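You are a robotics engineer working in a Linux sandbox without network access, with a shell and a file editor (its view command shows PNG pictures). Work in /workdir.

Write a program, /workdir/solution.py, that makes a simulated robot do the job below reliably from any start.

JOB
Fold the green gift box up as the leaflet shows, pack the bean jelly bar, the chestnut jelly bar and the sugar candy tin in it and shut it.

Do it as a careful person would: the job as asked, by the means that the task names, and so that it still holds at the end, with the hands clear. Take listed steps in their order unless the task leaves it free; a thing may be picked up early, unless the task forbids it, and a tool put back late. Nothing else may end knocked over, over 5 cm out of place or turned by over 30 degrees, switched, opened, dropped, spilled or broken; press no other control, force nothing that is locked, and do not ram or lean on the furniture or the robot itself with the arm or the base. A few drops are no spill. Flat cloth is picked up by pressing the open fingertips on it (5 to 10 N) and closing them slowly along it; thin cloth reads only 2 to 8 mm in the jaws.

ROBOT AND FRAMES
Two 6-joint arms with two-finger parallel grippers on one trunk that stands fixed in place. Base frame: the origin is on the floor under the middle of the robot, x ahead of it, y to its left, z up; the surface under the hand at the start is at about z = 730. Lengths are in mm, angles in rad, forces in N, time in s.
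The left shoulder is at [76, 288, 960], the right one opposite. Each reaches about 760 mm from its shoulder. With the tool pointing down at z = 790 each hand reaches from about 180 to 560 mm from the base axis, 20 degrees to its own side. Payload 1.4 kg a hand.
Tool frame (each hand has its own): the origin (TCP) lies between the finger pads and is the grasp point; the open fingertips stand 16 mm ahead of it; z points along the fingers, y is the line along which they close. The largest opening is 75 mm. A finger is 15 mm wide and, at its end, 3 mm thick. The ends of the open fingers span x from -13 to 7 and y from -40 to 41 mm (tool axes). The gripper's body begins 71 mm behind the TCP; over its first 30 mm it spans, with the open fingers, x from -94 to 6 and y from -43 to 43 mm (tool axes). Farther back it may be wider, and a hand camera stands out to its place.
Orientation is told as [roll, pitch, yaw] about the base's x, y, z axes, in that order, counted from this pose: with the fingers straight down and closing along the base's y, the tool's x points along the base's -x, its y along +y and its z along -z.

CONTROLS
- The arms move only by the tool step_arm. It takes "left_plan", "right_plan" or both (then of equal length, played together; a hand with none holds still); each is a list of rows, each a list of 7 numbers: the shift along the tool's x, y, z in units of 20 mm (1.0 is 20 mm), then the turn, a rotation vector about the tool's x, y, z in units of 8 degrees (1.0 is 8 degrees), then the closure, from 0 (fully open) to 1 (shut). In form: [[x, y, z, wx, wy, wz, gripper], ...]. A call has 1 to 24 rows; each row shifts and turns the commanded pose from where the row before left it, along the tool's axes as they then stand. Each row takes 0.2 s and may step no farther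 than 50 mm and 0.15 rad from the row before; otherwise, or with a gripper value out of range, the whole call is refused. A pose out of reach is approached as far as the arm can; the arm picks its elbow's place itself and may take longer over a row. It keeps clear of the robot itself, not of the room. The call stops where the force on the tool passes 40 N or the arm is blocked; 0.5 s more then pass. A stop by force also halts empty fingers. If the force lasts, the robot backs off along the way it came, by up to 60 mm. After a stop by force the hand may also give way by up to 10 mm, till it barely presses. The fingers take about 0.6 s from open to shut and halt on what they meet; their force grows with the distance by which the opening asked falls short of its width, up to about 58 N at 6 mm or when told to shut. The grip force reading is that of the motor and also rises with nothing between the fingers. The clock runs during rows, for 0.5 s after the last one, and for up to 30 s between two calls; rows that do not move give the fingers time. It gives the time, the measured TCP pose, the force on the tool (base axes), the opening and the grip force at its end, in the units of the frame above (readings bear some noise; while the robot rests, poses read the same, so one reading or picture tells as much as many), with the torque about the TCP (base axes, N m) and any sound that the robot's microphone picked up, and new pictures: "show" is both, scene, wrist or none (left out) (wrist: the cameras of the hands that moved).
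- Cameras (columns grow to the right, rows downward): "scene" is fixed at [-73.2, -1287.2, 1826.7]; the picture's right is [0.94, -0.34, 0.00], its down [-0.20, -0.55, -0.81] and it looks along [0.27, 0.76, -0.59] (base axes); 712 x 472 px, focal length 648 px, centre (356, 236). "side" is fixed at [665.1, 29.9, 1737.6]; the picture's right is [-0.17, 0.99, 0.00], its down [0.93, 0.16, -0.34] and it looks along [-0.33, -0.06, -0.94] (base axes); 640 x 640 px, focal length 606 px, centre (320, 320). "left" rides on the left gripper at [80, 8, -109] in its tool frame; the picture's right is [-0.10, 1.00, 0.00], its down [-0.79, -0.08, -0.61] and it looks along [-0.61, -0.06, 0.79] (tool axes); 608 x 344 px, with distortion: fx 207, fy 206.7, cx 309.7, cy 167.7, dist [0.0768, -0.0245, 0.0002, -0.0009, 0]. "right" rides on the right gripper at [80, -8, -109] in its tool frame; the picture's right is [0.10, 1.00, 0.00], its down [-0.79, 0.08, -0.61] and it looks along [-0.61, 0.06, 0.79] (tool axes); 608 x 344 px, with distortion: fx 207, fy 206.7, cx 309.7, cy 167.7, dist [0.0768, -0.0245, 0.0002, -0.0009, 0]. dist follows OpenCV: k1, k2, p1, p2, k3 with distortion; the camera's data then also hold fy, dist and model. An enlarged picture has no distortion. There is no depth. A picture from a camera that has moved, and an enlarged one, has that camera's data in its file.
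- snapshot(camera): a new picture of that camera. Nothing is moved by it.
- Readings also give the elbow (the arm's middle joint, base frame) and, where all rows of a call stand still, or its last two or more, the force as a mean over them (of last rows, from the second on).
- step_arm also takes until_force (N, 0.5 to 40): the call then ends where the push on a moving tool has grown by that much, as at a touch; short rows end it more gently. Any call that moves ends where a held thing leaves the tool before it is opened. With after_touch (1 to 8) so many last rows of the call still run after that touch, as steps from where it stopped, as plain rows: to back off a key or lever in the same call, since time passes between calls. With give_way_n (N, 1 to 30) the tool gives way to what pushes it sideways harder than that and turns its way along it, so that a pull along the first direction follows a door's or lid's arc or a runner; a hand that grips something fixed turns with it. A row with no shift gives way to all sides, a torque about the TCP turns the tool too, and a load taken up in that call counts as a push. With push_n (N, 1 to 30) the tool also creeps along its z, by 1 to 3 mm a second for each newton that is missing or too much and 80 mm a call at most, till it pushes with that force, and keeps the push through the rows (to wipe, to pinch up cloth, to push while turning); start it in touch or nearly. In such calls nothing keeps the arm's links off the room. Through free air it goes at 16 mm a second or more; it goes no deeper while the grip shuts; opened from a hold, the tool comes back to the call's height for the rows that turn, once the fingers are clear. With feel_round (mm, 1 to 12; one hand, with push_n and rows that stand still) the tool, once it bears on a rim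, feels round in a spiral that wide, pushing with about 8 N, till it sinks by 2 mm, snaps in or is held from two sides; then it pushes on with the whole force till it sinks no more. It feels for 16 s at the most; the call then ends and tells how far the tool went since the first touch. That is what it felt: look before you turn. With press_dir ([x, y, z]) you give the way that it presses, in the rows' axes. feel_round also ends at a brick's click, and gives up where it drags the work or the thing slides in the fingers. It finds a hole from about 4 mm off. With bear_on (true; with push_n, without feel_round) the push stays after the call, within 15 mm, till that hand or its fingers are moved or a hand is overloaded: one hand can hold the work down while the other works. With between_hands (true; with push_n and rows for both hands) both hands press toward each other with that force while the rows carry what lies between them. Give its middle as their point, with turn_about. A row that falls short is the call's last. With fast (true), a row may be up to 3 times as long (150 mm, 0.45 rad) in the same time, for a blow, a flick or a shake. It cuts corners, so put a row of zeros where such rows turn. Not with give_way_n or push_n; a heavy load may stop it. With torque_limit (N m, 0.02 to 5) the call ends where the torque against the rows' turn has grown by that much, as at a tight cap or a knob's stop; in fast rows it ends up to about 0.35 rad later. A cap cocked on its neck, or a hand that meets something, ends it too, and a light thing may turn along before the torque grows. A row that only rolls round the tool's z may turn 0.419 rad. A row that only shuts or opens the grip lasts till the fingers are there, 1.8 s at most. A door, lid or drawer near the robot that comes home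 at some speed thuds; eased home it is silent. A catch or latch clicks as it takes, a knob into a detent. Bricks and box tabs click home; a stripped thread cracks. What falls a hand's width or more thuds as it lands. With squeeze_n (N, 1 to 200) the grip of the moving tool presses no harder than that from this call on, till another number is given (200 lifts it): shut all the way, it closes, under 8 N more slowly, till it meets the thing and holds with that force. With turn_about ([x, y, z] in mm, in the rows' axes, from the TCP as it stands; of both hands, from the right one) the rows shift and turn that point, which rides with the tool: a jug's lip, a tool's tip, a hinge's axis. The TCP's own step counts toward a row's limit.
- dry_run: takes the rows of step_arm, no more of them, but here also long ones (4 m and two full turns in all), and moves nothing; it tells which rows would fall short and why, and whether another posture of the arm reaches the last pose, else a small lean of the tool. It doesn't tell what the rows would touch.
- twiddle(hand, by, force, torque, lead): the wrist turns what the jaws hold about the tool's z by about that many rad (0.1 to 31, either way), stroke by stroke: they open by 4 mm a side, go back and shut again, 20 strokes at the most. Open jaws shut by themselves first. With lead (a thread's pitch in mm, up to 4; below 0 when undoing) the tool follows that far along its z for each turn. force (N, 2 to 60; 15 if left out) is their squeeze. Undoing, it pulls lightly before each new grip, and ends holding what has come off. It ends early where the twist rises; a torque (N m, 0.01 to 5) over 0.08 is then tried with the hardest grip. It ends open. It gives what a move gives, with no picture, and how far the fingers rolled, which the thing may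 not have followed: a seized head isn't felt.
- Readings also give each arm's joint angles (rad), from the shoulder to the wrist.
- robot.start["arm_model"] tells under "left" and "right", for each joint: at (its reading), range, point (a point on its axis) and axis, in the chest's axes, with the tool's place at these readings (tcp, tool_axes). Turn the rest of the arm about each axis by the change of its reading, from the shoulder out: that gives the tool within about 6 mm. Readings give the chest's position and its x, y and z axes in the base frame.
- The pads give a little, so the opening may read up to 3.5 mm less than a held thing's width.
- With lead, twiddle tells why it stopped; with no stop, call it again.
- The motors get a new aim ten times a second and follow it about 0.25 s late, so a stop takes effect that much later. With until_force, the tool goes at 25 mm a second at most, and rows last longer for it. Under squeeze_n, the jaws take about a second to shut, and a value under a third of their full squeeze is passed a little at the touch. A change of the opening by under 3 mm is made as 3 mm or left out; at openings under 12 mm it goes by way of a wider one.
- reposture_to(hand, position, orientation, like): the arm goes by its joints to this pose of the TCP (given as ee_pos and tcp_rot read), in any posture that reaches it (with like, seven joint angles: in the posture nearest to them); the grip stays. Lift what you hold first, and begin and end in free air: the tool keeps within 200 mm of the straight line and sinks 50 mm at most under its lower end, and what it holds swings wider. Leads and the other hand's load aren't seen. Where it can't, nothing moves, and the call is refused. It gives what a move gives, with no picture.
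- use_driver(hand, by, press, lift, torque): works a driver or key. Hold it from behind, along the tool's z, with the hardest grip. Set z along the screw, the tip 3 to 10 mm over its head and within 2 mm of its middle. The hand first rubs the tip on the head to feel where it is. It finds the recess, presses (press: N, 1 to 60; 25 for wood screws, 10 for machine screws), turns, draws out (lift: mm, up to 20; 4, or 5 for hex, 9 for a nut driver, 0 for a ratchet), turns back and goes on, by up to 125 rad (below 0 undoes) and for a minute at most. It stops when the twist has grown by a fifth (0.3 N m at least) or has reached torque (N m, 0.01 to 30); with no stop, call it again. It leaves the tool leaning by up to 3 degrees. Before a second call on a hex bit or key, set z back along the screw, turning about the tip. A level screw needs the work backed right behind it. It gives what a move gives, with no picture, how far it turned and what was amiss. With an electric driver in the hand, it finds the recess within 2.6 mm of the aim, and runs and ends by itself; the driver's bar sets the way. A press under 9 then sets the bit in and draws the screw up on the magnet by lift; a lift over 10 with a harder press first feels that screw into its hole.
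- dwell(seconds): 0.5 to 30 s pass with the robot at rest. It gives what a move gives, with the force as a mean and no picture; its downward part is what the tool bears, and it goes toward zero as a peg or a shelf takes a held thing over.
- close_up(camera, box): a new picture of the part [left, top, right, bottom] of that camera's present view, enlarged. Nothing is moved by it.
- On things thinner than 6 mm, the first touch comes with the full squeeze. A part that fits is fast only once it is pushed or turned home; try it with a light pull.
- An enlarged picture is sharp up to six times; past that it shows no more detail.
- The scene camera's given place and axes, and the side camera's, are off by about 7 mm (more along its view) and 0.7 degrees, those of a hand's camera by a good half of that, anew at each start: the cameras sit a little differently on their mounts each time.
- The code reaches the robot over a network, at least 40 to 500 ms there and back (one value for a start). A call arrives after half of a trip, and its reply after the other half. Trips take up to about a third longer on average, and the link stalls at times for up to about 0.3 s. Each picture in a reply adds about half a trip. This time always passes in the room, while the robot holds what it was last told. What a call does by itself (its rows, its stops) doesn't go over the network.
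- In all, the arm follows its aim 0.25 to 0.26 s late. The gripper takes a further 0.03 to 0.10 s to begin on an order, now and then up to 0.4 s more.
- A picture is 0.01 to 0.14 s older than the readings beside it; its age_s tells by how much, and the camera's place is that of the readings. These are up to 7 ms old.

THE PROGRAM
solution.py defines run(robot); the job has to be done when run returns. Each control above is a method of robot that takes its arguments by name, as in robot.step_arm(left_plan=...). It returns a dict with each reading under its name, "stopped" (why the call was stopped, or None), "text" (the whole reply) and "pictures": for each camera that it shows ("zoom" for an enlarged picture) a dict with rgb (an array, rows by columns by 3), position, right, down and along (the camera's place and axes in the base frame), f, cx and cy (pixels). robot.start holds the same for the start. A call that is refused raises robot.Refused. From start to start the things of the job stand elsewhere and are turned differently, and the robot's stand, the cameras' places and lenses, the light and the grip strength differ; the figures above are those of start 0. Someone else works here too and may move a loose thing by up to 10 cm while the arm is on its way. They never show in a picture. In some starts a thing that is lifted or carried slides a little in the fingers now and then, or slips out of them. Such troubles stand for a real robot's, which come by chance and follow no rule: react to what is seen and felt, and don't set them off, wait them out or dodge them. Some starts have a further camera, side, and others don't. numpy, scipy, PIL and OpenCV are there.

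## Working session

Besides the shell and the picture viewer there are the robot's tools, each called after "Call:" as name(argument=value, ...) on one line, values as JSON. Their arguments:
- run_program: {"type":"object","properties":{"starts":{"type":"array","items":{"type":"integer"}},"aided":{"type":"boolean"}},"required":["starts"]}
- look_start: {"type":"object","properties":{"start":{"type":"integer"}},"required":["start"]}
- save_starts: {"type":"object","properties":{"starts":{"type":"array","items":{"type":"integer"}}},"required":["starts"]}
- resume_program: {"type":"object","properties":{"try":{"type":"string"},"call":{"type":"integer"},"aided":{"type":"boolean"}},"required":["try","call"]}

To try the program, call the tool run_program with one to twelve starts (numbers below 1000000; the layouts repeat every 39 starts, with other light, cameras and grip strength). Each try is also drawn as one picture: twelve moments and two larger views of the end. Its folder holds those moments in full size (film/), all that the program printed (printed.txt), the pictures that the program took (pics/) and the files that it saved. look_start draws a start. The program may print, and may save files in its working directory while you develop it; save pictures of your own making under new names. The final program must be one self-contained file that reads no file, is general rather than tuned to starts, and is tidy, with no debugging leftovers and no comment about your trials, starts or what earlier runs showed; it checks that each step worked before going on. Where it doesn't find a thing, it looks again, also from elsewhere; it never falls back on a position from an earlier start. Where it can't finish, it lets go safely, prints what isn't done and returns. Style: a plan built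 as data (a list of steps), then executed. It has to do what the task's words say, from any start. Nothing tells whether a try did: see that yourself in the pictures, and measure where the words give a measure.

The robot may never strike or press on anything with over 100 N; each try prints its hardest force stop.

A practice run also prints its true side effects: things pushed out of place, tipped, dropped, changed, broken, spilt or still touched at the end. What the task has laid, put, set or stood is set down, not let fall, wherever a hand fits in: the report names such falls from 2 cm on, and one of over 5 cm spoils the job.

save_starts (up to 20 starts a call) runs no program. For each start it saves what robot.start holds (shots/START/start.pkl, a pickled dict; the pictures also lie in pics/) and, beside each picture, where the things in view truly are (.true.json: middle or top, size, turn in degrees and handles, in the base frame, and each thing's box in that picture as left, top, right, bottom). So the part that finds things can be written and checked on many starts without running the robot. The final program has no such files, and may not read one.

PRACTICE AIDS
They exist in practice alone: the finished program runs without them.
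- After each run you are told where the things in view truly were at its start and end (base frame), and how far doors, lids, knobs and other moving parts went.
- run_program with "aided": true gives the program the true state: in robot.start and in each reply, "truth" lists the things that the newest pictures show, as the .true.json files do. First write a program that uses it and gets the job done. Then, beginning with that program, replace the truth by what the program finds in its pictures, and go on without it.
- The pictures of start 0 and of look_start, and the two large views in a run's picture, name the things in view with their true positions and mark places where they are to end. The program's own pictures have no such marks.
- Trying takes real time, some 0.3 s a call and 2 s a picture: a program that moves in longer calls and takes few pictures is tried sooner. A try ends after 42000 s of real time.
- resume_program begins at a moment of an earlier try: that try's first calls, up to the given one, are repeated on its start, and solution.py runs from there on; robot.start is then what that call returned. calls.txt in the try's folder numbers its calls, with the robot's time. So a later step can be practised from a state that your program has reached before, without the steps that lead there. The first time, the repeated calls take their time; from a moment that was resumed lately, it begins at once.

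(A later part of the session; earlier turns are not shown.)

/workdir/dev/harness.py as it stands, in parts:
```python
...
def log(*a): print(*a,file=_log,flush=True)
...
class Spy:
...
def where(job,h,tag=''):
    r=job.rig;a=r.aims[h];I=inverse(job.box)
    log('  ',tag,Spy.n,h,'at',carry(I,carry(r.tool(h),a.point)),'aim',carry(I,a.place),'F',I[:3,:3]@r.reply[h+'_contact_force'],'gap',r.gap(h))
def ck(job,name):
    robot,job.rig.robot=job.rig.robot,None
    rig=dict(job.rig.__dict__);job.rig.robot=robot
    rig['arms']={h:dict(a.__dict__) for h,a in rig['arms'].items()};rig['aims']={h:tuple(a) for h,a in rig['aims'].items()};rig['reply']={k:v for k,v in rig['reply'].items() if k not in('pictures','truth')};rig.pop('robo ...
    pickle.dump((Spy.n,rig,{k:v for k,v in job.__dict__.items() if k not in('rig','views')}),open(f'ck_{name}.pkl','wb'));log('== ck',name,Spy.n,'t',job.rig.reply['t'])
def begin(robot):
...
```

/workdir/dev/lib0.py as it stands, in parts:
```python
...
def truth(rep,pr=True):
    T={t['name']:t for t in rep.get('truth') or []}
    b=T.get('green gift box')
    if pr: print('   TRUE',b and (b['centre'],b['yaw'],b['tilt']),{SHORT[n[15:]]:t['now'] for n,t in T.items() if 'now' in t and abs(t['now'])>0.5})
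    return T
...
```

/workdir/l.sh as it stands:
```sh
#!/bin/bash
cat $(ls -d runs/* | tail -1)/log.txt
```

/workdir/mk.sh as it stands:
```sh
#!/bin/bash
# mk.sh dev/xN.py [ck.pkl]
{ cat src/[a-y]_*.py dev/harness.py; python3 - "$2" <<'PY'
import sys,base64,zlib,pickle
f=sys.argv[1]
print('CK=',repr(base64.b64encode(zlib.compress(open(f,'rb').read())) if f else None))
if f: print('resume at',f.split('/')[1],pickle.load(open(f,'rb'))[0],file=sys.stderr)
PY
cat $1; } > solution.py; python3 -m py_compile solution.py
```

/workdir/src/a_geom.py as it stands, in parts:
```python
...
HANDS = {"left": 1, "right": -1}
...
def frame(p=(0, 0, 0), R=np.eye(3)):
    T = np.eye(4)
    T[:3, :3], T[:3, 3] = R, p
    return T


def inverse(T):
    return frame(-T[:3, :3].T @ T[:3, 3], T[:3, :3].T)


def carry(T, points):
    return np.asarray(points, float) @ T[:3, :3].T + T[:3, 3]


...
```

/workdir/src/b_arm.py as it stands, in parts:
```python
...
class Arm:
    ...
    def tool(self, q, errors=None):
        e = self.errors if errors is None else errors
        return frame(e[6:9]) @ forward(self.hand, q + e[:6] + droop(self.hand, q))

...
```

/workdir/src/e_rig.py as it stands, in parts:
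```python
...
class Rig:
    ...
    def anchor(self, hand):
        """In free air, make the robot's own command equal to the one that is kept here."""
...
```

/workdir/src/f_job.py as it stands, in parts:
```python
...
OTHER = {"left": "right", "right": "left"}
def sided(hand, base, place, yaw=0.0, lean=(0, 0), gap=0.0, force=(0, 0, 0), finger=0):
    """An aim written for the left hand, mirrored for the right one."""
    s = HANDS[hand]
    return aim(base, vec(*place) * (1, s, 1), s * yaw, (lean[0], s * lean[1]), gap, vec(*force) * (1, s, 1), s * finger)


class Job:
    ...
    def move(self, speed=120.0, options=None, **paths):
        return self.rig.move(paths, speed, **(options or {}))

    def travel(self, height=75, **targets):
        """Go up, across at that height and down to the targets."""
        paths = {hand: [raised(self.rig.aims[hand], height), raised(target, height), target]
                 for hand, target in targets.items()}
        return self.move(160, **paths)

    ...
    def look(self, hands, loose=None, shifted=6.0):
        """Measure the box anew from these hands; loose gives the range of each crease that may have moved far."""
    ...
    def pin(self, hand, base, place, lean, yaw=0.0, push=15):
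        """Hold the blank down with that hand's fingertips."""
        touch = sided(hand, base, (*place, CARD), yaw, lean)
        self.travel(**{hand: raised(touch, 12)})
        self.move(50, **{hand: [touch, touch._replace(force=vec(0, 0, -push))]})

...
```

```bash
cd /workdir; cat > dev/x3.py <<'EOF'
def run(robot):
    job=begin(robot);rig=job.rig
    job.move(right=[sided('right',job.box,(0,60,100),0,(0,20))],left=[sided('left',job.box,(0,160,100),0,(0,20))])
    for h in HANDS: rig.arms[h].adrift=True;rig.anchor(h);log(h,'adrift',rig.arms[h].adrift)
    ck(job,'ready')
    for h,trials in (('right',[(l,p,f) for l in (5,10,18) for p in (-15,0,12) for f in (3,6,10)]),('left',[(l,p,f) for l in (5,12) for p in (-15,0,12) for f in (4,8)])):
        o=OTHER[h];s=HANDS[h]
        job.travel(**{h:sided(h,job.box,(0,135,75),0,(0,10),60,finger=1)})
        job.pin(o,job.box,(0,25),(-10,25),push=20);where(job,o,'pin')
        job.look([h]);base=job.box@frame((0,s*122.7,0))
        for l,p,f in trials:
            a=lambda y,z,fy=0,fz=0:sided(h,base,(0,y,z),0,(p,l),72,(0,-fy,fz),finger=1)
            job.move(60,**{h:[a(8,10),a(6,0,0,-4),a(0,0,f+3,-4),a(0,0,f,-3)]})
            p0=carry(inverse(base),carry(rig.tool(h),a(0,0).point))*(1,s,1)
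            job.move(8,dict(show='wrist'),**{h:[a(0,1,f,0),a(-.5,7,f,1.5)]})
            p1=carry(inverse(base),carry(rig.tool(h),a(0,0).point))*(1,s,1)
            log(h,l,p,f,p0[1:],p1[1:],'ANGLE',Spy.truth['green gift box '+h+' side']['now'],Spy.truth['green gift box']['centre'][1])
            job.move(100,**{h:[a(8,10)]})
EOF
./mk.sh dev/x3.py tmp/018_start17/ck_placed.pkl; python3 dev/mock.py | sort | uniq | head -8
```

```text
resume at 018_start17 35
Traceback (most recent call last):
  File "/workdir/dev/mock.py", line 47, in <module>
    m=Mock();run(m);print('mock ok t=%.0f'%m.t)
             ~~~^^^
  File "<string>", line 812, in run
KeyError: 'green gift box right side'
```

Call:
resume_program(try="018_start17", call=35, aided=true)

```text
start 17: the program ran to its end; ended at 396 s after 128 calls; force stops 0; side effects: sweets box is still touched; picture: runs/021_start17/film.png
truly, at the start (base frame, mm): green gift box middle [393.0, 41.0, 731.0], turned -78.0 degrees; bean jelly bar middle [400.0, 340.0, 739.0], turned -83.0 degrees; green gift box inside top [394.0, 41.0, 733.0], turned -78.0 degrees; chestnut jelly bar middle [511.0, 240.0, 739.0], turned -125.0 degrees; sugar candy tin middle [324.0, -154.0, 739.0], turned -108.0 degrees; green gift box inner wall middle [268.0, 15.0, 731.0], turned to -0.0 degrees (shut 90.0, open 0.0); green gift box wall top middle [291.0, 20.0, 731.0], turned to -0.0 degrees (shut 90.0, open 0.0); green gift box front wall middle [315.0, 25.0, 731.0], turned to -0.0 degrees (shut 90.0, open 0.0); green gift box right front ear middle [333.0, -75.0, 731.0], turned to -0.0 degrees (shut 90.0, open 0.0); green gift box left side middle [372.0, 141.0, 731.0], turned to 0.0 degrees (shut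 90.0, open 0.0); green gift box left back ear middle [450.0, 157.0, 731.0], turned to 0.0 degrees (shut 90.0, open 0.0); green gift box left front ear middle [293.0, 124.0, 731.0], turned to -0.0 degrees (shut 90.0, open 0.0); green gift box right side middle [413.0, -59.0, 731.0], turned to 0.0 degrees (shut 90.0, open 0.0); green gift box left lid wing middle [528.0, 162.0, 731.0], turned to 0.0 degrees (shut 90.0, open 0.0); green gift box back wall middle [471.0, 57.0, 731.0], turned to -0.0 degrees (shut 90.0, open 0.0); green gift box right back ear middle [491.0, -43.0, 731.0], turned to 0.0 degrees (shut 90.0, open 0.0)
truly, at the end (base frame, mm): green gift box middle [395.0, 28.0, 731.0], turned -78.0 degrees; bean jelly bar middle [400.0, 340.0, 739.0], turned -83.0 degrees; green gift box inside top [397.0, 29.0, 733.0], turned -78.0 degrees; chestnut jelly bar middle [511.0, 240.0, 739.0], turned -125.0 degrees; sugar candy tin middle [324.0, -154.0, 739.0], turned -108.0 degrees; green gift box left side middle [373.0, 128.0, 731.0], turned to -0.0 degrees (shut 90.0, open 0.0); green gift box right side middle [417.0, -71.0, 732.0], turned to 0.0 degrees (shut 90.0, open 0.0); green gift box left back ear middle [451.0, 145.0, 732.0], turned to 0.1 degrees (shut 90.0, open 0.0); green gift box right back ear middle [494.0, -54.0, 732.0], turned to 0.0 degrees (shut 90.0, open 0.0); green gift box back wall middle [473.0, 45.0, 732.0], turned to 0.0 degrees (shut 90.0, open 0.0); green gift box left front ear middle [294.0, 111.0, 732.0], turned to 0.0 degrees (shut 90.0, open 0.0); green gift box front wall middle [317.0, 11.0, 732.0], turned to 0.1 degrees (shut 90.0, open 0.0); green gift box right front ear middle [337.0, -89.0, 732.0], turned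 to 0.0 degrees (shut 90.0, open 0.0); green gift box wall top middle [294.0, 6.0, 732.0], turned to -0.0 degrees (shut 90.0, open 0.0); green gift box inner wall middle [271.0, 1.0, 732.0], turned to -0.0 degrees (shut 90.0, open 0.0); green gift box left lid wing middle [529.0, 152.0, 732.0], turned to 0.0 degrees (shut 90.0, open 0.0)
truly, parts that move: green gift box inner wall turns from 90 (shut) to 0 (open) degrees: -0 at the start, -0 to -0 on the way, -0 at the end; green gift box wall top turns from 90 (shut) to 0 (open) degrees: -0 at the start, -0 to -0 on the way, -0 at the end; green gift box front wall turns from 90 (shut) to 0 (open) degrees: -0 at the start, -0 to 0.1 on the way, 0.1 at the end; green gift box right front ear turns from 90 (shut) to 0 (open) degrees: -0 at the start, -0 to -0 on the way, 0 at the end; green gift box left side turns from 90 (shut) to 0 (open) degrees: 0 at the start, 0 to 0 on the way, -0 at the end; green gift box left back ear turns from 90 (shut) to 0 (open) degrees: 0 at the start, 0 to 0.1 on the way, 0.1 at the end; green gift box left front ear turns from 90 (shut) to 0 (open) degrees: -0 at the start, -0 to -0 on the way, 0 at the end; green gift box right side turns from 90 (shut) to 0 (open) degrees: 0 at the start, 0 to 9.3 on the way, 0 at the end
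```

```bash
cd /workdir; ./l.sh | grep -v 'picture'
```

```text
left adrift False
right adrift False
== ck ready 38 t 74.6
   pin 41 left at [-8.  28.6 -3.3] aim [ 0. 25.  3.] F [ 0.1 -1.5 19.2] gap 0.0
  look 42 hit 168/5 box [390.    9.2 730. ] [ 0.   0.  11.4] ([405.0, 10.0, 731.0], 12.0, 0) 
right 5 -15 3 [-0.4  1.8] [-4.2  6.1] ANGLE 3.8 11.0
right 5 -15 6 [-6.5  1.9] [-6.5  5.5] ANGLE 4.6 12.0
right 5 -15 10 [-12.1   2.4] [-12.6   6.4] ANGLE 5.5 16.0
right 5 0 3 [-8.8 -0.4] [-15.4  11.4] ANGLE 0.9 16.0
right 5 0 6 [-10.6  -0.3] [-11.2   5.8] ANGLE 8.6 16.0
right 5 0 10 [-12.7   0.3] [-13.    6.3] ANGLE 8.2 17.0
right 5 12 3 [-3.7 -0. ] [-16.3  13.7] ANGLE 0.8 17.0
right 5 12 6 [-12.7   0.3] [-35.2  13.4] ANGLE 0.5 18.0
right 5 12 10 [-14.7   0.3] [-59.9  14.4] ANGLE -0.0 19.0
right 10 -15 3 [-11.3   2. ] [-16.3   9.3] ANGLE 1.1 19.0
right 10 -15 6 [-13.8   2.4] [-14.    6.9] ANGLE 5.5 20.0
right 10 -15 10 [-15.8   2.7] [-16.1   7.5] ANGLE 5.9 20.0
right 10 0 3 [-13.    0.1] [-17.1  11.9] ANGLE 1.3 20.0
right 10 0 6 [-14.3   0.5] [-15.    6.4] ANGLE 9.3 20.0
right 10 0 10 [-16.2   0.6] [-16.7   6.5] ANGLE 7.8 21.0
right 10 12 3 [-6.4  0.5] [-17.5  11.6] ANGLE 0.3 21.0
right 10 12 6 [-15.1   1.1] [-35.4  16.1] ANGLE 0.1 21.0
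right 10 12 10 [-17.1   0.8] [-61.   17.5] ANGLE -0.0 21.0
right 18 -15 3 [-12.7   2.6] [-19.6  14.3] ANGLE 0.1 21.0
right 18 -15 6 [-16.8   5.1] [-37.7  20.2] ANGLE -0.0 22.0
right 18 -15 10 [-16.8   3.7] [-55.9  19.7] ANGLE 0.4 22.0
right 18 0 3 [-13.7   0.6] [-18.2  12.9] ANGLE 0.7 22.0
right 18 0 6 [-15.5   0.9] [-15.8   7.3] ANGLE 7.6 22.0
right 18 0 10 [-17.2   1.1] [-18.2   8.7] ANGLE 9.3 22.0
right 18 12 3 [-14.2   1. ] [-17.8  13. ] ANGLE 0.8 22.0
right 18 12 6 [-16.1   1.2] [-35.4  14.4] ANGLE 0.2 22.0
right 18 12 10 [-18.    1.8] [-18.7   9. ] ANGLE 9.2 23.0
   pin 126 right at [ -3.9 -24.6   0.3] aim [  0. -25.   3.] F [ 1.6 -0.2 21.7] gap 0.0
  look 127 hit 7/164 box [389.6   8.3 730. ] [ 0.   0.  11.3] ([395.0, 28.0, 731.0], 12.0, 0) 
left 5 -15 4 [-34.9   4.9] [-33.   17.2] ANGLE 0.0 28.0
left 5 -15 8 [-59.7  12.2] [-65.4  27.6] ANGLE -0.0 28.0
left 5 0 4 [-39.    2.4] [-30.5  13.6] ANGLE -0.0 28.0
left 5 0 8 [-55.9   6. ] [-59.1  20.8] ANGLE 0.0 28.0
left 5 12 4 [-19.2   2.3] [-25.2  11.3] ANGLE -0.0 28.0
left 5 12 8 [-54.7   3.6] [-52.   14.9] ANGLE 0.0 28.0
left 12 -15 4 [-33.7   5.3] [-33.3  18.8] ANGLE -0.0 28.0
left 12 -15 8 [-55.4  15.9] [-62.7  31.9] ANGLE -0.0 28.0
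left 12 0 4 [-29.3   3. ] [-29.1  16. ] ANGLE -0.0 28.0
left 12 0 8 [-50.6  10.1] [-55.1  23.6] ANGLE -0.0 28.0
left 12 12 4 [-30.2   2.7] [-26.   13.4] ANGLE -0.0 28.0
left 12 12 8 [-47.5   4.3] [-49.4  19.4] ANGLE -0.0 28.0
```

```bash
cd /workdir && ls && wc -l src/*.py dev/*.py && cat mk.sh l.sh w.sh
```

```text
__pycache__
dev
l.sh
mk.sh
mont.py
pics
runs
shots
solution.py
src
start0
tmp
topview.py
v.sh
w.sh
   73 src/a_geom.py
  110 src/b_arm.py
   80 src/c_blank.py
  242 src/d_vision.py
  135 src/e_rig.py
   97 src/f_job.py
   15 dev/e1.py
   25 dev/e2.py
   18 dev/e3.py
   20 dev/e4.py
   21 dev/e5.py
   57 dev/harness.py
  100 dev/lib0.py
   47 dev/mock.py
   14 dev/x1.py
   13 dev/x2.py
   18 dev/x3.py
 1085 total
#!/bin/bash
# mk.sh dev/xN.py [ck.pkl]
{ cat src/[a-y]_*.py dev/harness.py; python3 - "$2" <<'PY'
import sys,base64,zlib,pickle
f=sys.argv[1]
print('CK=',repr(base64.b64encode(zlib.compress(open(f,'rb').read())) if f else None))
if f: print('resume at',f.split('/')[1],pickle.load(open(f,'rb'))[0],file=sys.stderr)
PY
cat $1; } > solution.py; python3 -m py_compile solution.py
#!/bin/bash
cat $(ls -d runs/* | tail -1)/log.txt
#!/bin/bash
# w.sh cols width n1 n2 ... : montage of look_N.jpg of the latest run (or $R)
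d=${R:-$(ls -d runs/* | tail -1)}; c=$1; w=$2; shift; shift
python3 - $d $c $w "$@" <<'PY'
import sys,glob,cv2,numpy as np
d,c,w=sys.argv[1],int(sys.argv[2]),int(sys.argv[3])
fs=[f'{d}/look_{int(n):03d}.jpg' for n in sys.argv[4:]] or sorted(glob.glob(d+'/look_*.jpg'))
ims=[]
for f in fs:
    i=cv2.imread(f);ims+=np.hsplit(i,i.shape[1]//816) if i.shape[1]%816==0 else [i]
ims=[cv2.resize(i,(w,int(w*.69)),interpolation=cv2.INTER_AREA) for i in ims]
while len(ims)%c: ims.append(ims[0]*0)
cv2.imwrite('tmp/a.png',np.vstack([np.hstack(ims[i:i+c]) for i in range(0,len(ims),c)]))
PY
```

```bash
cd /workdir && cat src/a_geom.py src/b_arm.py src/c_blank.py
```

```text
from collections import namedtuple

import cv2
import numpy as np
from scipy.optimize import least_squares
from scipy.spatial.transform import Rotation

# ---------------------------------------------------------------- geometry

TABLE = 730.0
HANDS = {"left": 1, "right": -1}
DOWN = np.diag([-1.0, 1.0, -1.0])


def vec(*values):
    return np.array(values, float)


def unit(v):
    return v / np.linalg.norm(v, axis=-1, keepdims=True)


def turn(rotation):
    return cv2.Rodrigues(np.array(rotation, float))[0]


def rotvec(matrix):
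    return cv2.Rodrigues(np.ascontiguousarray(matrix))[0].ravel()


def rx(deg):
    return turn([np.radians(deg), 0, 0])


def ry(deg):
    return turn([0, np.radians(deg), 0])


def rz(deg):
    return turn([0, 0, np.radians(deg)])


def wrap(deg, period=360.0):
    return (deg + period / 2) % period - period / 2


def frame(p=(0, 0, 0), R=np.eye(3)):
    T = np.eye(4)
    T[:3, :3], T[:3, 3] = R, p
    return T


def inverse(T):
    return frame(-T[:3, :3].T @ T[:3, 3], T[:3, :3].T)


def carry(T, points):
    return np.asarray(points, float) @ T[:3, :3].T + T[:3, 3]


def about(point, R):
    return frame(point - R @ point, R)


def inside(polygon, points):
    """Which of the plane points lie within the polygon."""
    a, b = polygon, np.roll(polygon, -1, 0)
    x, y = points[:, :1], points[:, 1:2]
    spans = (a[:, 1] > y) != (b[:, 1] > y)
    cross = a[:, 0] + (y - a[:, 1]) * (b[:, 0] - a[:, 0]) / (b[:, 1] - a[:, 1] + 1e-12)
    return (spans & (x < cross)).sum(1) % 2 == 1


# ---------------------------------------------------------------- the arms

UPPER_ARM, FOREARM, WRIST, BEND = 264.0, 252.24, 74.0, np.radians(13.76)
TOOL = vec(44, 0, 166.3)
JOINT_LOW = np.radians([-140, -86, 5, -86, -86, -116])
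JOINT_HIGH = np.radians([140, 116, 173, 86, 86, 116])
STIFFNESS = vec(80, 80, 80, 10, 10, 10) * 1000.0


def arm_chain(hand, q):
    """The tool's frame, and a point on each joint's axis with that axis."""
    heading = turn([0, 0, q[0]])
    pitch = q[1] + q[2] + q[3]
    along = lambda angle: heading @ vec(np.sin(angle), 0, np.cos(angle))
    foot = vec(60, 300 * HANDS[hand], 960)
    shoulder = foot + 20 * heading[:, 0]
    elbow = shoulder + UPPER_ARM * along(q[1])
    cuff = elbow + FOREARM * along(q[1] + q[2] - BEND)
    wrist = cuff + WRIST * along(pitch)
    R4 = heading @ turn([0, pitch - np.pi, 0])
    R5 = R4 @ turn([q[4], 0, 0])
    R = R5 @ turn([0, 0, q[5]]) @ DOWN
    points = np.array([foot, shoulder, elbow, cuff, wrist, wrist])
    axes = np.array([heading[:, 2], heading[:, 1], heading[:, 1], heading[:, 1], R4[:, 0], R5[:, 2]])
    return frame(wrist + R @ TOOL, R), points, axes


def forward(hand, q):
    return arm_chain(hand, q)[0]


def backward(hand, T):
    w = carry(T, -TOOL) - vec(60, 300 * HANDS[hand], 960)
    heading = np.arctan2(w[1], w[0])
    pitch, q4, q5 = Rotation.from_matrix(turn([0, 0, -heading]) @ T[:3, :3] @ DOWN).as_euler("YXZ")
    pitch += np.pi
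    r, z = np.hypot(w[0], w[1]) - 20 - WRIST * np.sin(pitch), w[2] - WRIST * np.cos(pitch)
    elbow = np.arccos(np.clip((r * r + z * z - UPPER_ARM ** 2 - FOREARM ** 2) / (2 * UPPER_ARM * FOREARM), -1, 1))
    shoulder = np.arctan2(r, z) - np.arctan2(FOREARM * np.sin(elbow), UPPER_ARM + FOREARM * np.cos(elbow))
    return vec(heading, shoulder, elbow + BEND, pitch - shoulder - elbow - BEND, q4, q5)


SAG = np.radians([0, 0.07, 0.04, 0.35, 0.4, 0])
PLAY = np.radians([0, 0, 0, 0.09, 0.06, 0])
FRICTION = np.radians([0.1, 0.27, 0.22, 0.09, 0.14, 0.15])
TIP = vec(1, 0, 16)
JAWS = 75.0


def droop(hand, q):
    """How far the links hang beyond their motors under their own weight."""
    T, points, axes = arm_chain(hand, q)
    centres = np.vstack([(points[1:4] + points[2:5]) / 2, carry(T, [(-44, 0, -150), (-40, 0, -90)])])
    levers = centres[:, None] - points
    torques = (axes[:, 1] * levers[..., 0] - axes[:, 0] * levers[..., 1]) * np.tri(5, 6, 1)
    torque = vec(1.2, 0.9, 0.45, 0.35, 0.6) @ torques * 0.00981
    return SAG * (torque - vec(0, 8.5, 4.2, 0, 0, 0)) + PLAY * np.tanh(torque / 0.05)


def read_frame(reply, hand):
    return frame(reply[hand + "_ee_pos"], Rotation.from_euler("xyz", reply[hand + "_tcp_rot"]).as_matrix() @ DOWN)


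def camera_frame(picture):
    axes = np.array([picture["right"], picture["down"], picture["along"]]).T
    return frame(picture["position"], Rotation.from_matrix(axes).as_matrix())


def corners(xs, ys, zs):
    return np.array([(x, y, z) for x in xs for y in ys for z in zs], float)


def hand_pieces(gap):
    """The gripper as convex pieces, in tool axes."""
    sections = [((-5, 7), 3, 17), ((-24, 7), 8, -11), ((-60, 7), 26, -52), ((-90, 7), 29, -74)]
    pieces = [corners((-94, 7), (-44, 44), (-101, -62)), corners((-75, -13), (-31, 31), (-200, -101))]
    for s in (-1, 1):
        rings = [corners(xs, (s * gap / 2, s * (gap / 2 + thick)), [z]) for xs, thick, z in sections]
        pieces += [np.vstack(pair) for pair in zip(rings, rings[1:])]
    return pieces


class Arm:
    """One arm, with the errors that lie between its readings and the truth."""

    def __init__(self, hand, reply):
        self.hand = hand
        self.errors = np.zeros(15)  # joint offsets, shift of the foot, shift and turn of the camera
        self.command = read_frame(reply, hand)
        self.read_mount = inverse(self.command) @ camera_frame(reply["pictures"][hand])
        self.heading = np.zeros(6)
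        self.adrift = True

    def tool(self, q, errors=None):
        e = self.errors if errors is None else errors
        return frame(e[6:9]) @ forward(self.hand, q + e[:6] + droop(self.hand, q))

    def mount(self, errors=None):
        e = self.errors if errors is None else errors
        return self.read_mount @ frame(e[9:12], turn(e[12:15]))

    def motors(self, T, force=np.zeros(3), point=TIP):
        """The motor angles that bring the tool to T and make it push with that force at that point."""
        q = backward(self.hand, frame(-self.errors[6:9]) @ T)
        reached, points, axes = arm_chain(self.hand, q)
        torque = np.cross(axes, carry(reached, point) - points) @ force
        q = q - self.errors[:6]
        return q - droop(self.hand, q) + torque * (1 / STIFFNESS + SAG / 1000)


# ---------------------------------------------------------------- the blank
# Box frame: origin on the table under the middle of the floor panel, u toward the lid, v to the left.

CARD = 3.0


def mirrored(half):
    return half + [(u, -v) for u, v in reversed(half)]


def blank_panels():
    """name -> (parent, point on the crease, axis about which it folds up, outline)"""
    panels = {
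        "floor": (None, (0, 0), (0, 1), mirrored([(-59.1, 81.5), (59.2, 81.5)])),
        "front wall": ("floor", (-59.1, 0), (0, 1), mirrored([(-100, 83), (-59.1, 83)])),
        "wall top": ("front wall", (-100, 0), (0, 1), mirrored([(-106.9, 78.8), (-100, 79.2)])),
        "inner wall": ("wall top", (-106.9, 0), (0, 1), mirrored(
            [(-146.3, 27), (-149.3, 30), (-149.3, 60), (-146.3, 63.5), (-146.3, 75.7), (-106.9, 78.8)])),
        "back wall": ("floor", (59.2, 0), (0, -1), mirrored([(59.2, 81.5), (100, 81.5)])),
        "lid": ("back wall", (100, 0), (0, -1), mirrored([(100, 77), (208.7, 77)])),
        "lid flap": ("lid", (208.7, 0), (0, -1), mirrored([(208.7, 72.2), (241.3, 60.8)])),
    }
    for name, s in HANDS.items():
        pairs = {
            " side": ("floor", (0, 81.5), (s, 0), [(-55.8, 81.5), (-55.8, 122.7), (55.8, 122.7), (55.8, 81.5)]),
            " front ear": (name + " side", (-55.8, 100), (0, 1),
                           [(-55.8, 84.8), (-109, 84.8), (-109, 110.2), (-89.8, 120.5), (-55.8, 120.5)]),
            " back ear": (name + " side", (55.8, 100), (0, -1),
                          [(55.8, 120.5), (84.4, 120.5), (103.9, 110.3), (103.9, 84.8), (55.8, 84.8)]),
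            " lid wing": ("lid", (150, 77), (s, 0),
                          [(107.3, 77), (108, 83.2), (111.2, 88.5), (119.5, 96.8), (130.2, 103.7),
                           (142.8, 110), (189, 110), (202.4, 77)]),
        }
        for part, (parent, (u, v), axis, outline) in pairs.items():
            panels[name + part] = (parent, (u, s * v), axis, [(a, s * b) for a, b in outline])
    return {name: (parent, vec(*point, CARD / 2), vec(*axis, 0), np.array(outline, float))
            for name, (parent, point, axis, outline) in panels.items()}


PANELS = blank_panels()
NAMES = list(PANELS)
CREASES = NAMES[1:]


def lineage(name):
    return [] if name == "floor" else [name] + lineage(PANELS[name][0])


def panel_frames(box, folds):
    """Where each panel's flat coordinates lie, given the box's frame and the folds in degrees."""
    frames = {"floor": box}
    for name in CREASES:
        parent, point, axis, _ = PANELS[name]
        frames[name] = frames[parent] @ about(point, turn(axis * np.radians(folds[name])))
    return frames


def cut_edges(spacing=3.0):
    """Points along the cut edges of the blank: their panels, flat places and outward normals."""
    owners, places, normals = [], [], []
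    for index, name in enumerate(NAMES):
        outline = PANELS[name][3]
        for a, b in zip(outline, np.roll(outline, -1, 0)):
            count = int(np.linalg.norm(b - a) / spacing)
            if count < 2:
                continue
            points = a + np.outer((np.arange(count) + 0.5) / count, b - a)
            normal = unit(vec(a[1] - b[1], b[0] - a[0]))
            if inside(outline, (a + b)[None] / 2 + 0.5 * normal)[0]:
                normal = -normal
            cut = ~np.any([inside(panel[3], points + 0.5 * normal) for panel in PANELS.values()], 0)
            owners += [index] * cut.sum()
            places += list(points[cut])
            normals += [normal] * cut.sum()
    return np.array(owners), np.array(places), np.array(normals)


EDGE_PANEL, EDGE_PLACE, EDGE_NORMAL = cut_edges()
```

```bash
cd /workdir && cat src/d_vision.py
```

```text
# ---------------------------------------------------------------- seeing the blank

class View:
    """A picture freed of distortion, with its camera's frame and the part of it that shows the room."""

    def __init__(self, picture):
        rgb = picture["rgb"]
        self.focal = vec(picture["f"], picture.get("fy") or picture["f"])
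        self.centre = vec(picture["cx"], picture["cy"])
        self.camera = camera_frame(picture)
        self.clear = np.ones(rgb.shape[:2], np.float32)
        if picture.get("dist") is not None:
            K = np.vstack([np.c_[np.diag(self.focal), self.centre], [0, 0, 1]])
            maps = cv2.initUndistortRectifyMap(K, vec(*picture["dist"]), None, K, rgb.shape[1::-1], cv2.CV_32FC1)
            rgb, self.clear = (cv2.remap(image, *maps, cv2.INTER_LINEAR) for image in (rgb, self.clear))
        self.clear = cv2.erode(self.clear, np.ones((5, 5), np.uint8), borderValue=0)
        self.rgb = cv2.GaussianBlur(rgb.astype(np.float32), (0, 0), 0.7)
        self.excess = self.rgb[..., 1] - self.rgb[..., 0]
        self.green = self.excess / (self.rgb[..., 1] + self.rgb[..., 0] + 12)
        self.doubt = vec(0.7, 0.7, 0.7, 0.003, 0.003, 0.003)

    def project(self, points):
        return points[..., :2] / np.maximum(points[..., 2:], 5) * self.focal + self.centre

    def pixels(self, points):
        return self.project(carry(inverse(self.camera), points))

    def rays(self, pixels):
        return np.c_[(pixels - self.centre) / self.focal, np.ones(len(pixels))]

    def hide(self, piece, margin):
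        """Mask a convex thing, given by its corners in the base frame."""
        points = carry(inverse(self.camera), piece)
        if points[:, 2].max() > 5:
            hull = cv2.convexHull(self.project(points).astype(np.int32))
            cv2.fillConvexPoly(self.clear, hull, 0)
            cv2.polylines(self.clear, [hull], True, 0, 2 * margin)


def sample(image, pixels):
    grid = pixels.astype(np.float32).reshape(len(pixels), -1, 2)
    values = cv2.remap(image, grid[..., 0], grid[..., 1], cv2.INTER_LINEAR)
    return values.reshape(pixels.shape[:-1] + image.shape[2:])


def card_depth(frames, rays):
    """The depth of the nearest green face along each ray; frames are in camera axes."""
    depth = np.full(len(rays), np.inf)
    for name, T in frames.items():
        eye, directions = inverse(T)[:3, 3], rays @ T[:3, :3]
        reach = ((CARD if eye[2] > CARD / 2 else 0) - eye[2]) / (directions[:, 2] + 1e-12)
        hit = (reach > 0) & inside(PANELS[name][3], eye[:2] + reach[:, None] * directions[:, :2])
        depth = np.where(hit, np.minimum(depth, reach), depth)
    return depth


Edges = namedtuple("Edges", "panel point normal offset found")


def match_edges(view, camera, frames, reach, chosen=slice(None)):
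    """For each cut edge that should show, how many pixels off it the green ends."""
    frames = {name: inverse(camera) @ T for name, T in frames.items()}
    panel = EDGE_PANEL[chosen]
    stack = np.array([frames[name] for name in NAMES])[panel]
    R, origin = stack[:, :3, :3], stack[:, :3, 3]
    upper = -(R[:, :, 2] * origin).sum(1) > CARD / 2
    point = np.einsum("nij,nj->ni", R, np.c_[EDGE_PLACE[chosen], upper * CARD]) + origin
    outward = np.einsum("nij,nj->ni", R[:, :, :2], EDGE_NORMAL[chosen])
    facing = R[:, :, 2] * np.where(upper, 1, -1)[:, None]
    pixel = view.project(point)
    normal = unit((view.project(point + np.cross(outward, facing)) - pixel)[:, ::-1] * (1, -1) + 1e-9)
    breadth = ((view.project(point + outward) - pixel) * normal).sum(1)
    normal *= np.sign(breadth)[:, None]
    rim = ((view.project(point - CARD * facing) - pixel) * normal).sum(1)
    beyond = card_depth(frames, view.rays(pixel + 3.5 * normal))
    shows = ((point[:, 2] > 20) & (np.abs(breadth) > 0.15)
             & (np.minimum(sample(view.clear, pixel - 3 * normal), sample(view.clear, pixel + 3 * normal)) > 0.99)
             & (card_depth(frames, view.rays(pixel)) > point[:, 2] - 1)
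             & (np.isinf(beyond) | (rim > 1.5) & (beyond > point[:, 2] + 8)))
    steps = np.arange(-reach - 2, reach + 2.1, 0.5)
    line = pixel[:, None] + steps[:, None] * normal[:, None]
    excess, green, clear = (sample(image, line) for image in (view.excess, view.green, view.clear))
    drop = excess[:, 2:-6] - excess[:, 6:-2]
    ends = ((green[:, :-8] > 0.13) & (np.minimum(green[:, 6:-2], green[:, 8:]) < 0.65 * green[:, :-8])
            & (drop > 3) & (np.minimum(clear[:, :-8], clear[:, 8:]) > 0.99))
    ends = ends[:, 1:-1] & (drop[:, 1:-1] >= np.maximum(drop[:, :-2], drop[:, 2:]))
    steps = steps[5:-5]
    rows, best = np.arange(len(ends)), np.where(ends, np.abs(steps), np.inf).argmin(1)
    a, b, c = (drop[rows, best + k] for k in range(3))
    offset = steps[best] + 0.25 * (a - c) / np.minimum(a - 2 * b + c, -1e-6)
    return Edges(*(values[shows] for values in (panel, point, normal, offset, ends[rows, best])))


CARRIED_BY = np.array([[crease in lineage(name) for crease in CREASES] for name in NAMES])
Fit = namedtuple("Fit", "box folds cameras weights hits misses")


def fit_blank(views, box, folds, box_doubt, fold_doubt, reaches):
    """Fit the box's place, its folds and small camera errors to the edges in the views."""
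    doubt = np.concatenate([box_doubt, np.radians(fold_doubt)] + [view.doubt for view in views])
    change = np.zeros(len(doubt))

    def state():
        moved = frame(box[:3, 3] + change[:3], turn(change[3:6]) @ box[:3, :3])
        bent = {name: folds[name] + np.degrees(d) for name, d in zip(CREASES, change[6:20])}
        return moved, bent, [view.camera @ frame(d[:3], turn(d[3:]))
                             for view, d in zip(views, change[20:].reshape(-1, 6))]

    for reach in reaches:
        moved, bent, cameras = state()
        frames = panel_frames(moved, bent)
        pivots = np.array([carry(frames[name], PANELS[name][1]) for name in CREASES])
        axes = np.array([frames[name][:3, :3] @ PANELS[name][2] for name in CREASES])
        matches = [match_edges(view, camera, frames, reach) for view, camera in zip(views, cameras)]
        blocks = []
        for k, (view, camera, edges) in enumerate(zip(views, cameras, matches)):
            point = edges.point[edges.found]
            slope = edges.normal[edges.found] * view.focal / point[:, 2:]
            slope = np.c_[slope, -(slope * point[:, :2]).sum(1) / point[:, 2]]
            place, pull = carry(camera, point), slope @ camera[:3, :3].T
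            block = np.zeros((len(point), len(change)))
            block[:, :6] = np.c_[pull, np.cross(place - moved[:3, 3], pull)]
            block[:, 6:20] = ((np.cross(axes, place[:, None] - pivots) * pull[:, None]).sum(2)
                              * CARRIED_BY[edges.panel[edges.found]])
            block[:, 20 + 6 * k:26 + 6 * k] = -np.c_[slope, np.cross(point, slope)]
            blocks.append(block)
        J, offset = np.vstack(blocks), np.concatenate([edges.offset[edges.found] for edges in matches])
        step, scale = np.zeros(len(change)), max(0.5, reach / 5)
        for spread in (4 * scale, 2 * scale, scale, scale):
            weight = 0.1 / (spread ** 2 + (offset - J @ step) ** 2)
            weights = J.T @ (J * weight[:, None])
            step = np.linalg.solve(weights + np.diag(doubt ** -2), J.T @ (weight * offset) - change / doubt ** 2)
        change += step
    panel = np.concatenate([edges.panel for edges in matches])
    close = np.concatenate([edges.found & (np.abs(edges.offset) < 1.2) for edges in matches])
    hits, misses = (np.bincount(panel[which], minlength=len(NAMES)) for which in (close, ~close))
    return Fit(*state(), weights, hits, misses)


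def scan_fold(views, box, folds, crease, angles):
    """The angle of one crease at which the edges that it carries agree best with the views."""
    chosen = CARRIED_BY[EDGE_PANEL, CREASES.index(crease)]
    scores = []
    for angle in angles:
        frames = panel_frames(box, {**folds, crease: angle})
        matches = [match_edges(view, view.camera, frames, 4, chosen) for view in views]
        scores.append(sum(np.where(m.found, 1 - np.abs(m.offset) / 3, -0.5).sum() for m in matches))
    return float(angles[int(np.argmax(scores))])


# ---------------------------------------------------------------- calibration

FINGER_BACK = [(11, 3.9), (5, 4.8), (-2, 6.2), (-10, 7.7), (-20, 11.7), (-30, 16.0), (-40, 20.3), (-48, 23.5)]


def finger_marks(arm, views):
    """Rays to the outline of the open fingers, with the tool points and directions that they measure."""
    image = np.mean([view.rgb[..., 1] + view.excess for view in views], 0)
    marks = [(vec(6, s * (JAWS / 2 + thick), z), vec(0, s, 0)) for s in (-1, 1) for z, thick in FINGER_BACK]
    marks += [(vec(5, s * (JAWS / 2 + 1.5), 17.3), vec(0, 0, 1)) for s in (-1, 1)]
    steps, found = np.arange(-7, 7, 0.1), []
    for point, direction in marks:
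        line = views[0].project(carry(inverse(arm.mount()), point + steps[:, None] * direction))
        profile = cv2.GaussianBlur(sample(image, line), (1, 0), sigmaX=0.1, sigmaY=4).ravel()
        found.append((point, line[5 + np.argmax(profile[10:] - profile[:-10])], direction))
    return found


def calibrate(arms, sightings, box, marks):
    """Find both arms' errors and the box's place from camera poses measured against the flat blank."""
    doubt = np.r_[np.radians([1, 0.7, 0.8, 4, 2.5, 2.5]), 20, 8, 8, 4, 4, 4, np.radians([0.3] * 3)]
    doubt = np.r_[doubt, doubt, 100, 100, 1]

    def placed(x):
        return frame(box[:3, 3] + (x[30], x[31], 0), turn([0, 0, x[32]]) @ box[:3, :3])

    def residuals(x):
        errors = dict(zip(HANDS, (x[:15], x[15:30])))
        parts = []
        for view, relative, root in sightings:
            arm, e = arms[view.hand], errors[view.hand]
            slip = inverse(placed(x) @ relative) @ arm.tool(view.joints, e) @ arm.mount(e)
            parts.append(root @ np.r_[slip[:3, 3], rotvec(slip[:3, :3])])
        for view, found in marks:
            to_camera = inverse(arms[view.hand].mount(errors[view.hand]))
            point, pixel, direction = (np.array(column) for column in zip(*found))
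            along = np.where(direction[:, 2:] > 0, (0, 1, 0), (0, 0, -1) + 0.35 * direction)
            seen = view.project(carry(to_camera, point))
            normal = unit((view.project(carry(to_camera, point + along)) - seen)[:, ::-1] * (1, -1))
            parts.append(((pixel - seen) * normal).sum(1) / 0.4)
        return np.concatenate(parts + [x / doubt])

    start = np.r_[arms["left"].errors, arms["right"].errors, 0, 0, 0]
    result = least_squares(residuals, start, x_scale=doubt, loss="soft_l1", f_scale=2, max_nfev=30)
    arms["left"].errors, arms["right"].errors = result.x[:15], result.x[15:30]
    misfit = np.linalg.norm(result.fun[:6 * len(sightings)].reshape(-1, 6), axis=1)
    return placed(result.x), misfit


# ---------------------------------------------------------------- the table from above

CELL = 4.0
MAP_X, MAP_Y = np.meshgrid(np.arange(40, 1000, CELL), np.arange(-620, 800, CELL), indexing="ij")
FLAT = dict.fromkeys(CREASES, 0.0)
FIXED = np.full(20, 1e-5)


def from_above(view, image, height):
    """An image of the view laid out on a level plane over the table."""
    points = carry(inverse(view.camera), np.dstack([MAP_X, MAP_Y, np.full_like(MAP_X, TABLE + height)]))
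    return sample(image, np.where(points[..., 2:] > 20, view.project(points), -9))


def search_blank(view):
    """The likeliest places of the flat blank in one view, best first."""
    seen = from_above(view, np.where(view.green > 0.13, 1, -1).astype(np.float32) * view.clear, CARD)
    half, places = 66, []
    seen = np.pad(seen, half)
    for yaw in range(0, 360, 6):
        shape = np.zeros((2 * half + 1,) * 2, np.float32)
        for panel in PANELS.values():
            outline = panel[3] @ rz(yaw)[:2, :2].T / CELL + half
            cv2.fillPoly(shape, [np.round(outline[:, ::-1]).astype(np.int32)], 1)
        scores = cv2.matchTemplate(seen, 2 * shape - cv2.dilate(shape, np.ones((11, 11))), cv2.TM_CCORR)
        cell = np.unravel_index(scores.argmax(), scores.shape)
        places.append((scores[cell], frame((MAP_X[cell], MAP_Y[cell], TABLE), rz(yaw))))
    peaks = [place for k, place in enumerate(places) if place[0] >= max(places[k - 1][0], places[k - 59][0])]
    return [box for _, box in sorted(peaks, key=lambda place: -place[0])[:3]]


def sight_blank(view, boxes):
    """The camera's pose against the flat blank and that pose's weight, or None where no guess fits."""
    view.doubt = vec(20, 20, 20, 0.08, 0.08, 0.08)
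    reaches = (30, 24, 20, 16, 12, 8, 6, 4, 3, 3)
    fit = max((fit_blank([view], box, FLAT, FIXED[:6], FIXED[6:], reaches) for box in boxes),
              key=lambda fit: fit.hits.sum() - fit.misses.sum())
    if fit.hits.sum() < max(70, 4 * fit.misses.sum()):
        return None
    spread = np.linalg.inv(fit.weights[20:, 20:] + np.diag(view.doubt ** -2)) + np.diag([0.4 ** 2] * 3 + [0.002 ** 2] * 3)
    return view, inverse(fit.box) @ fit.cameras[0], np.linalg.cholesky(np.linalg.inv(spread)).T
```

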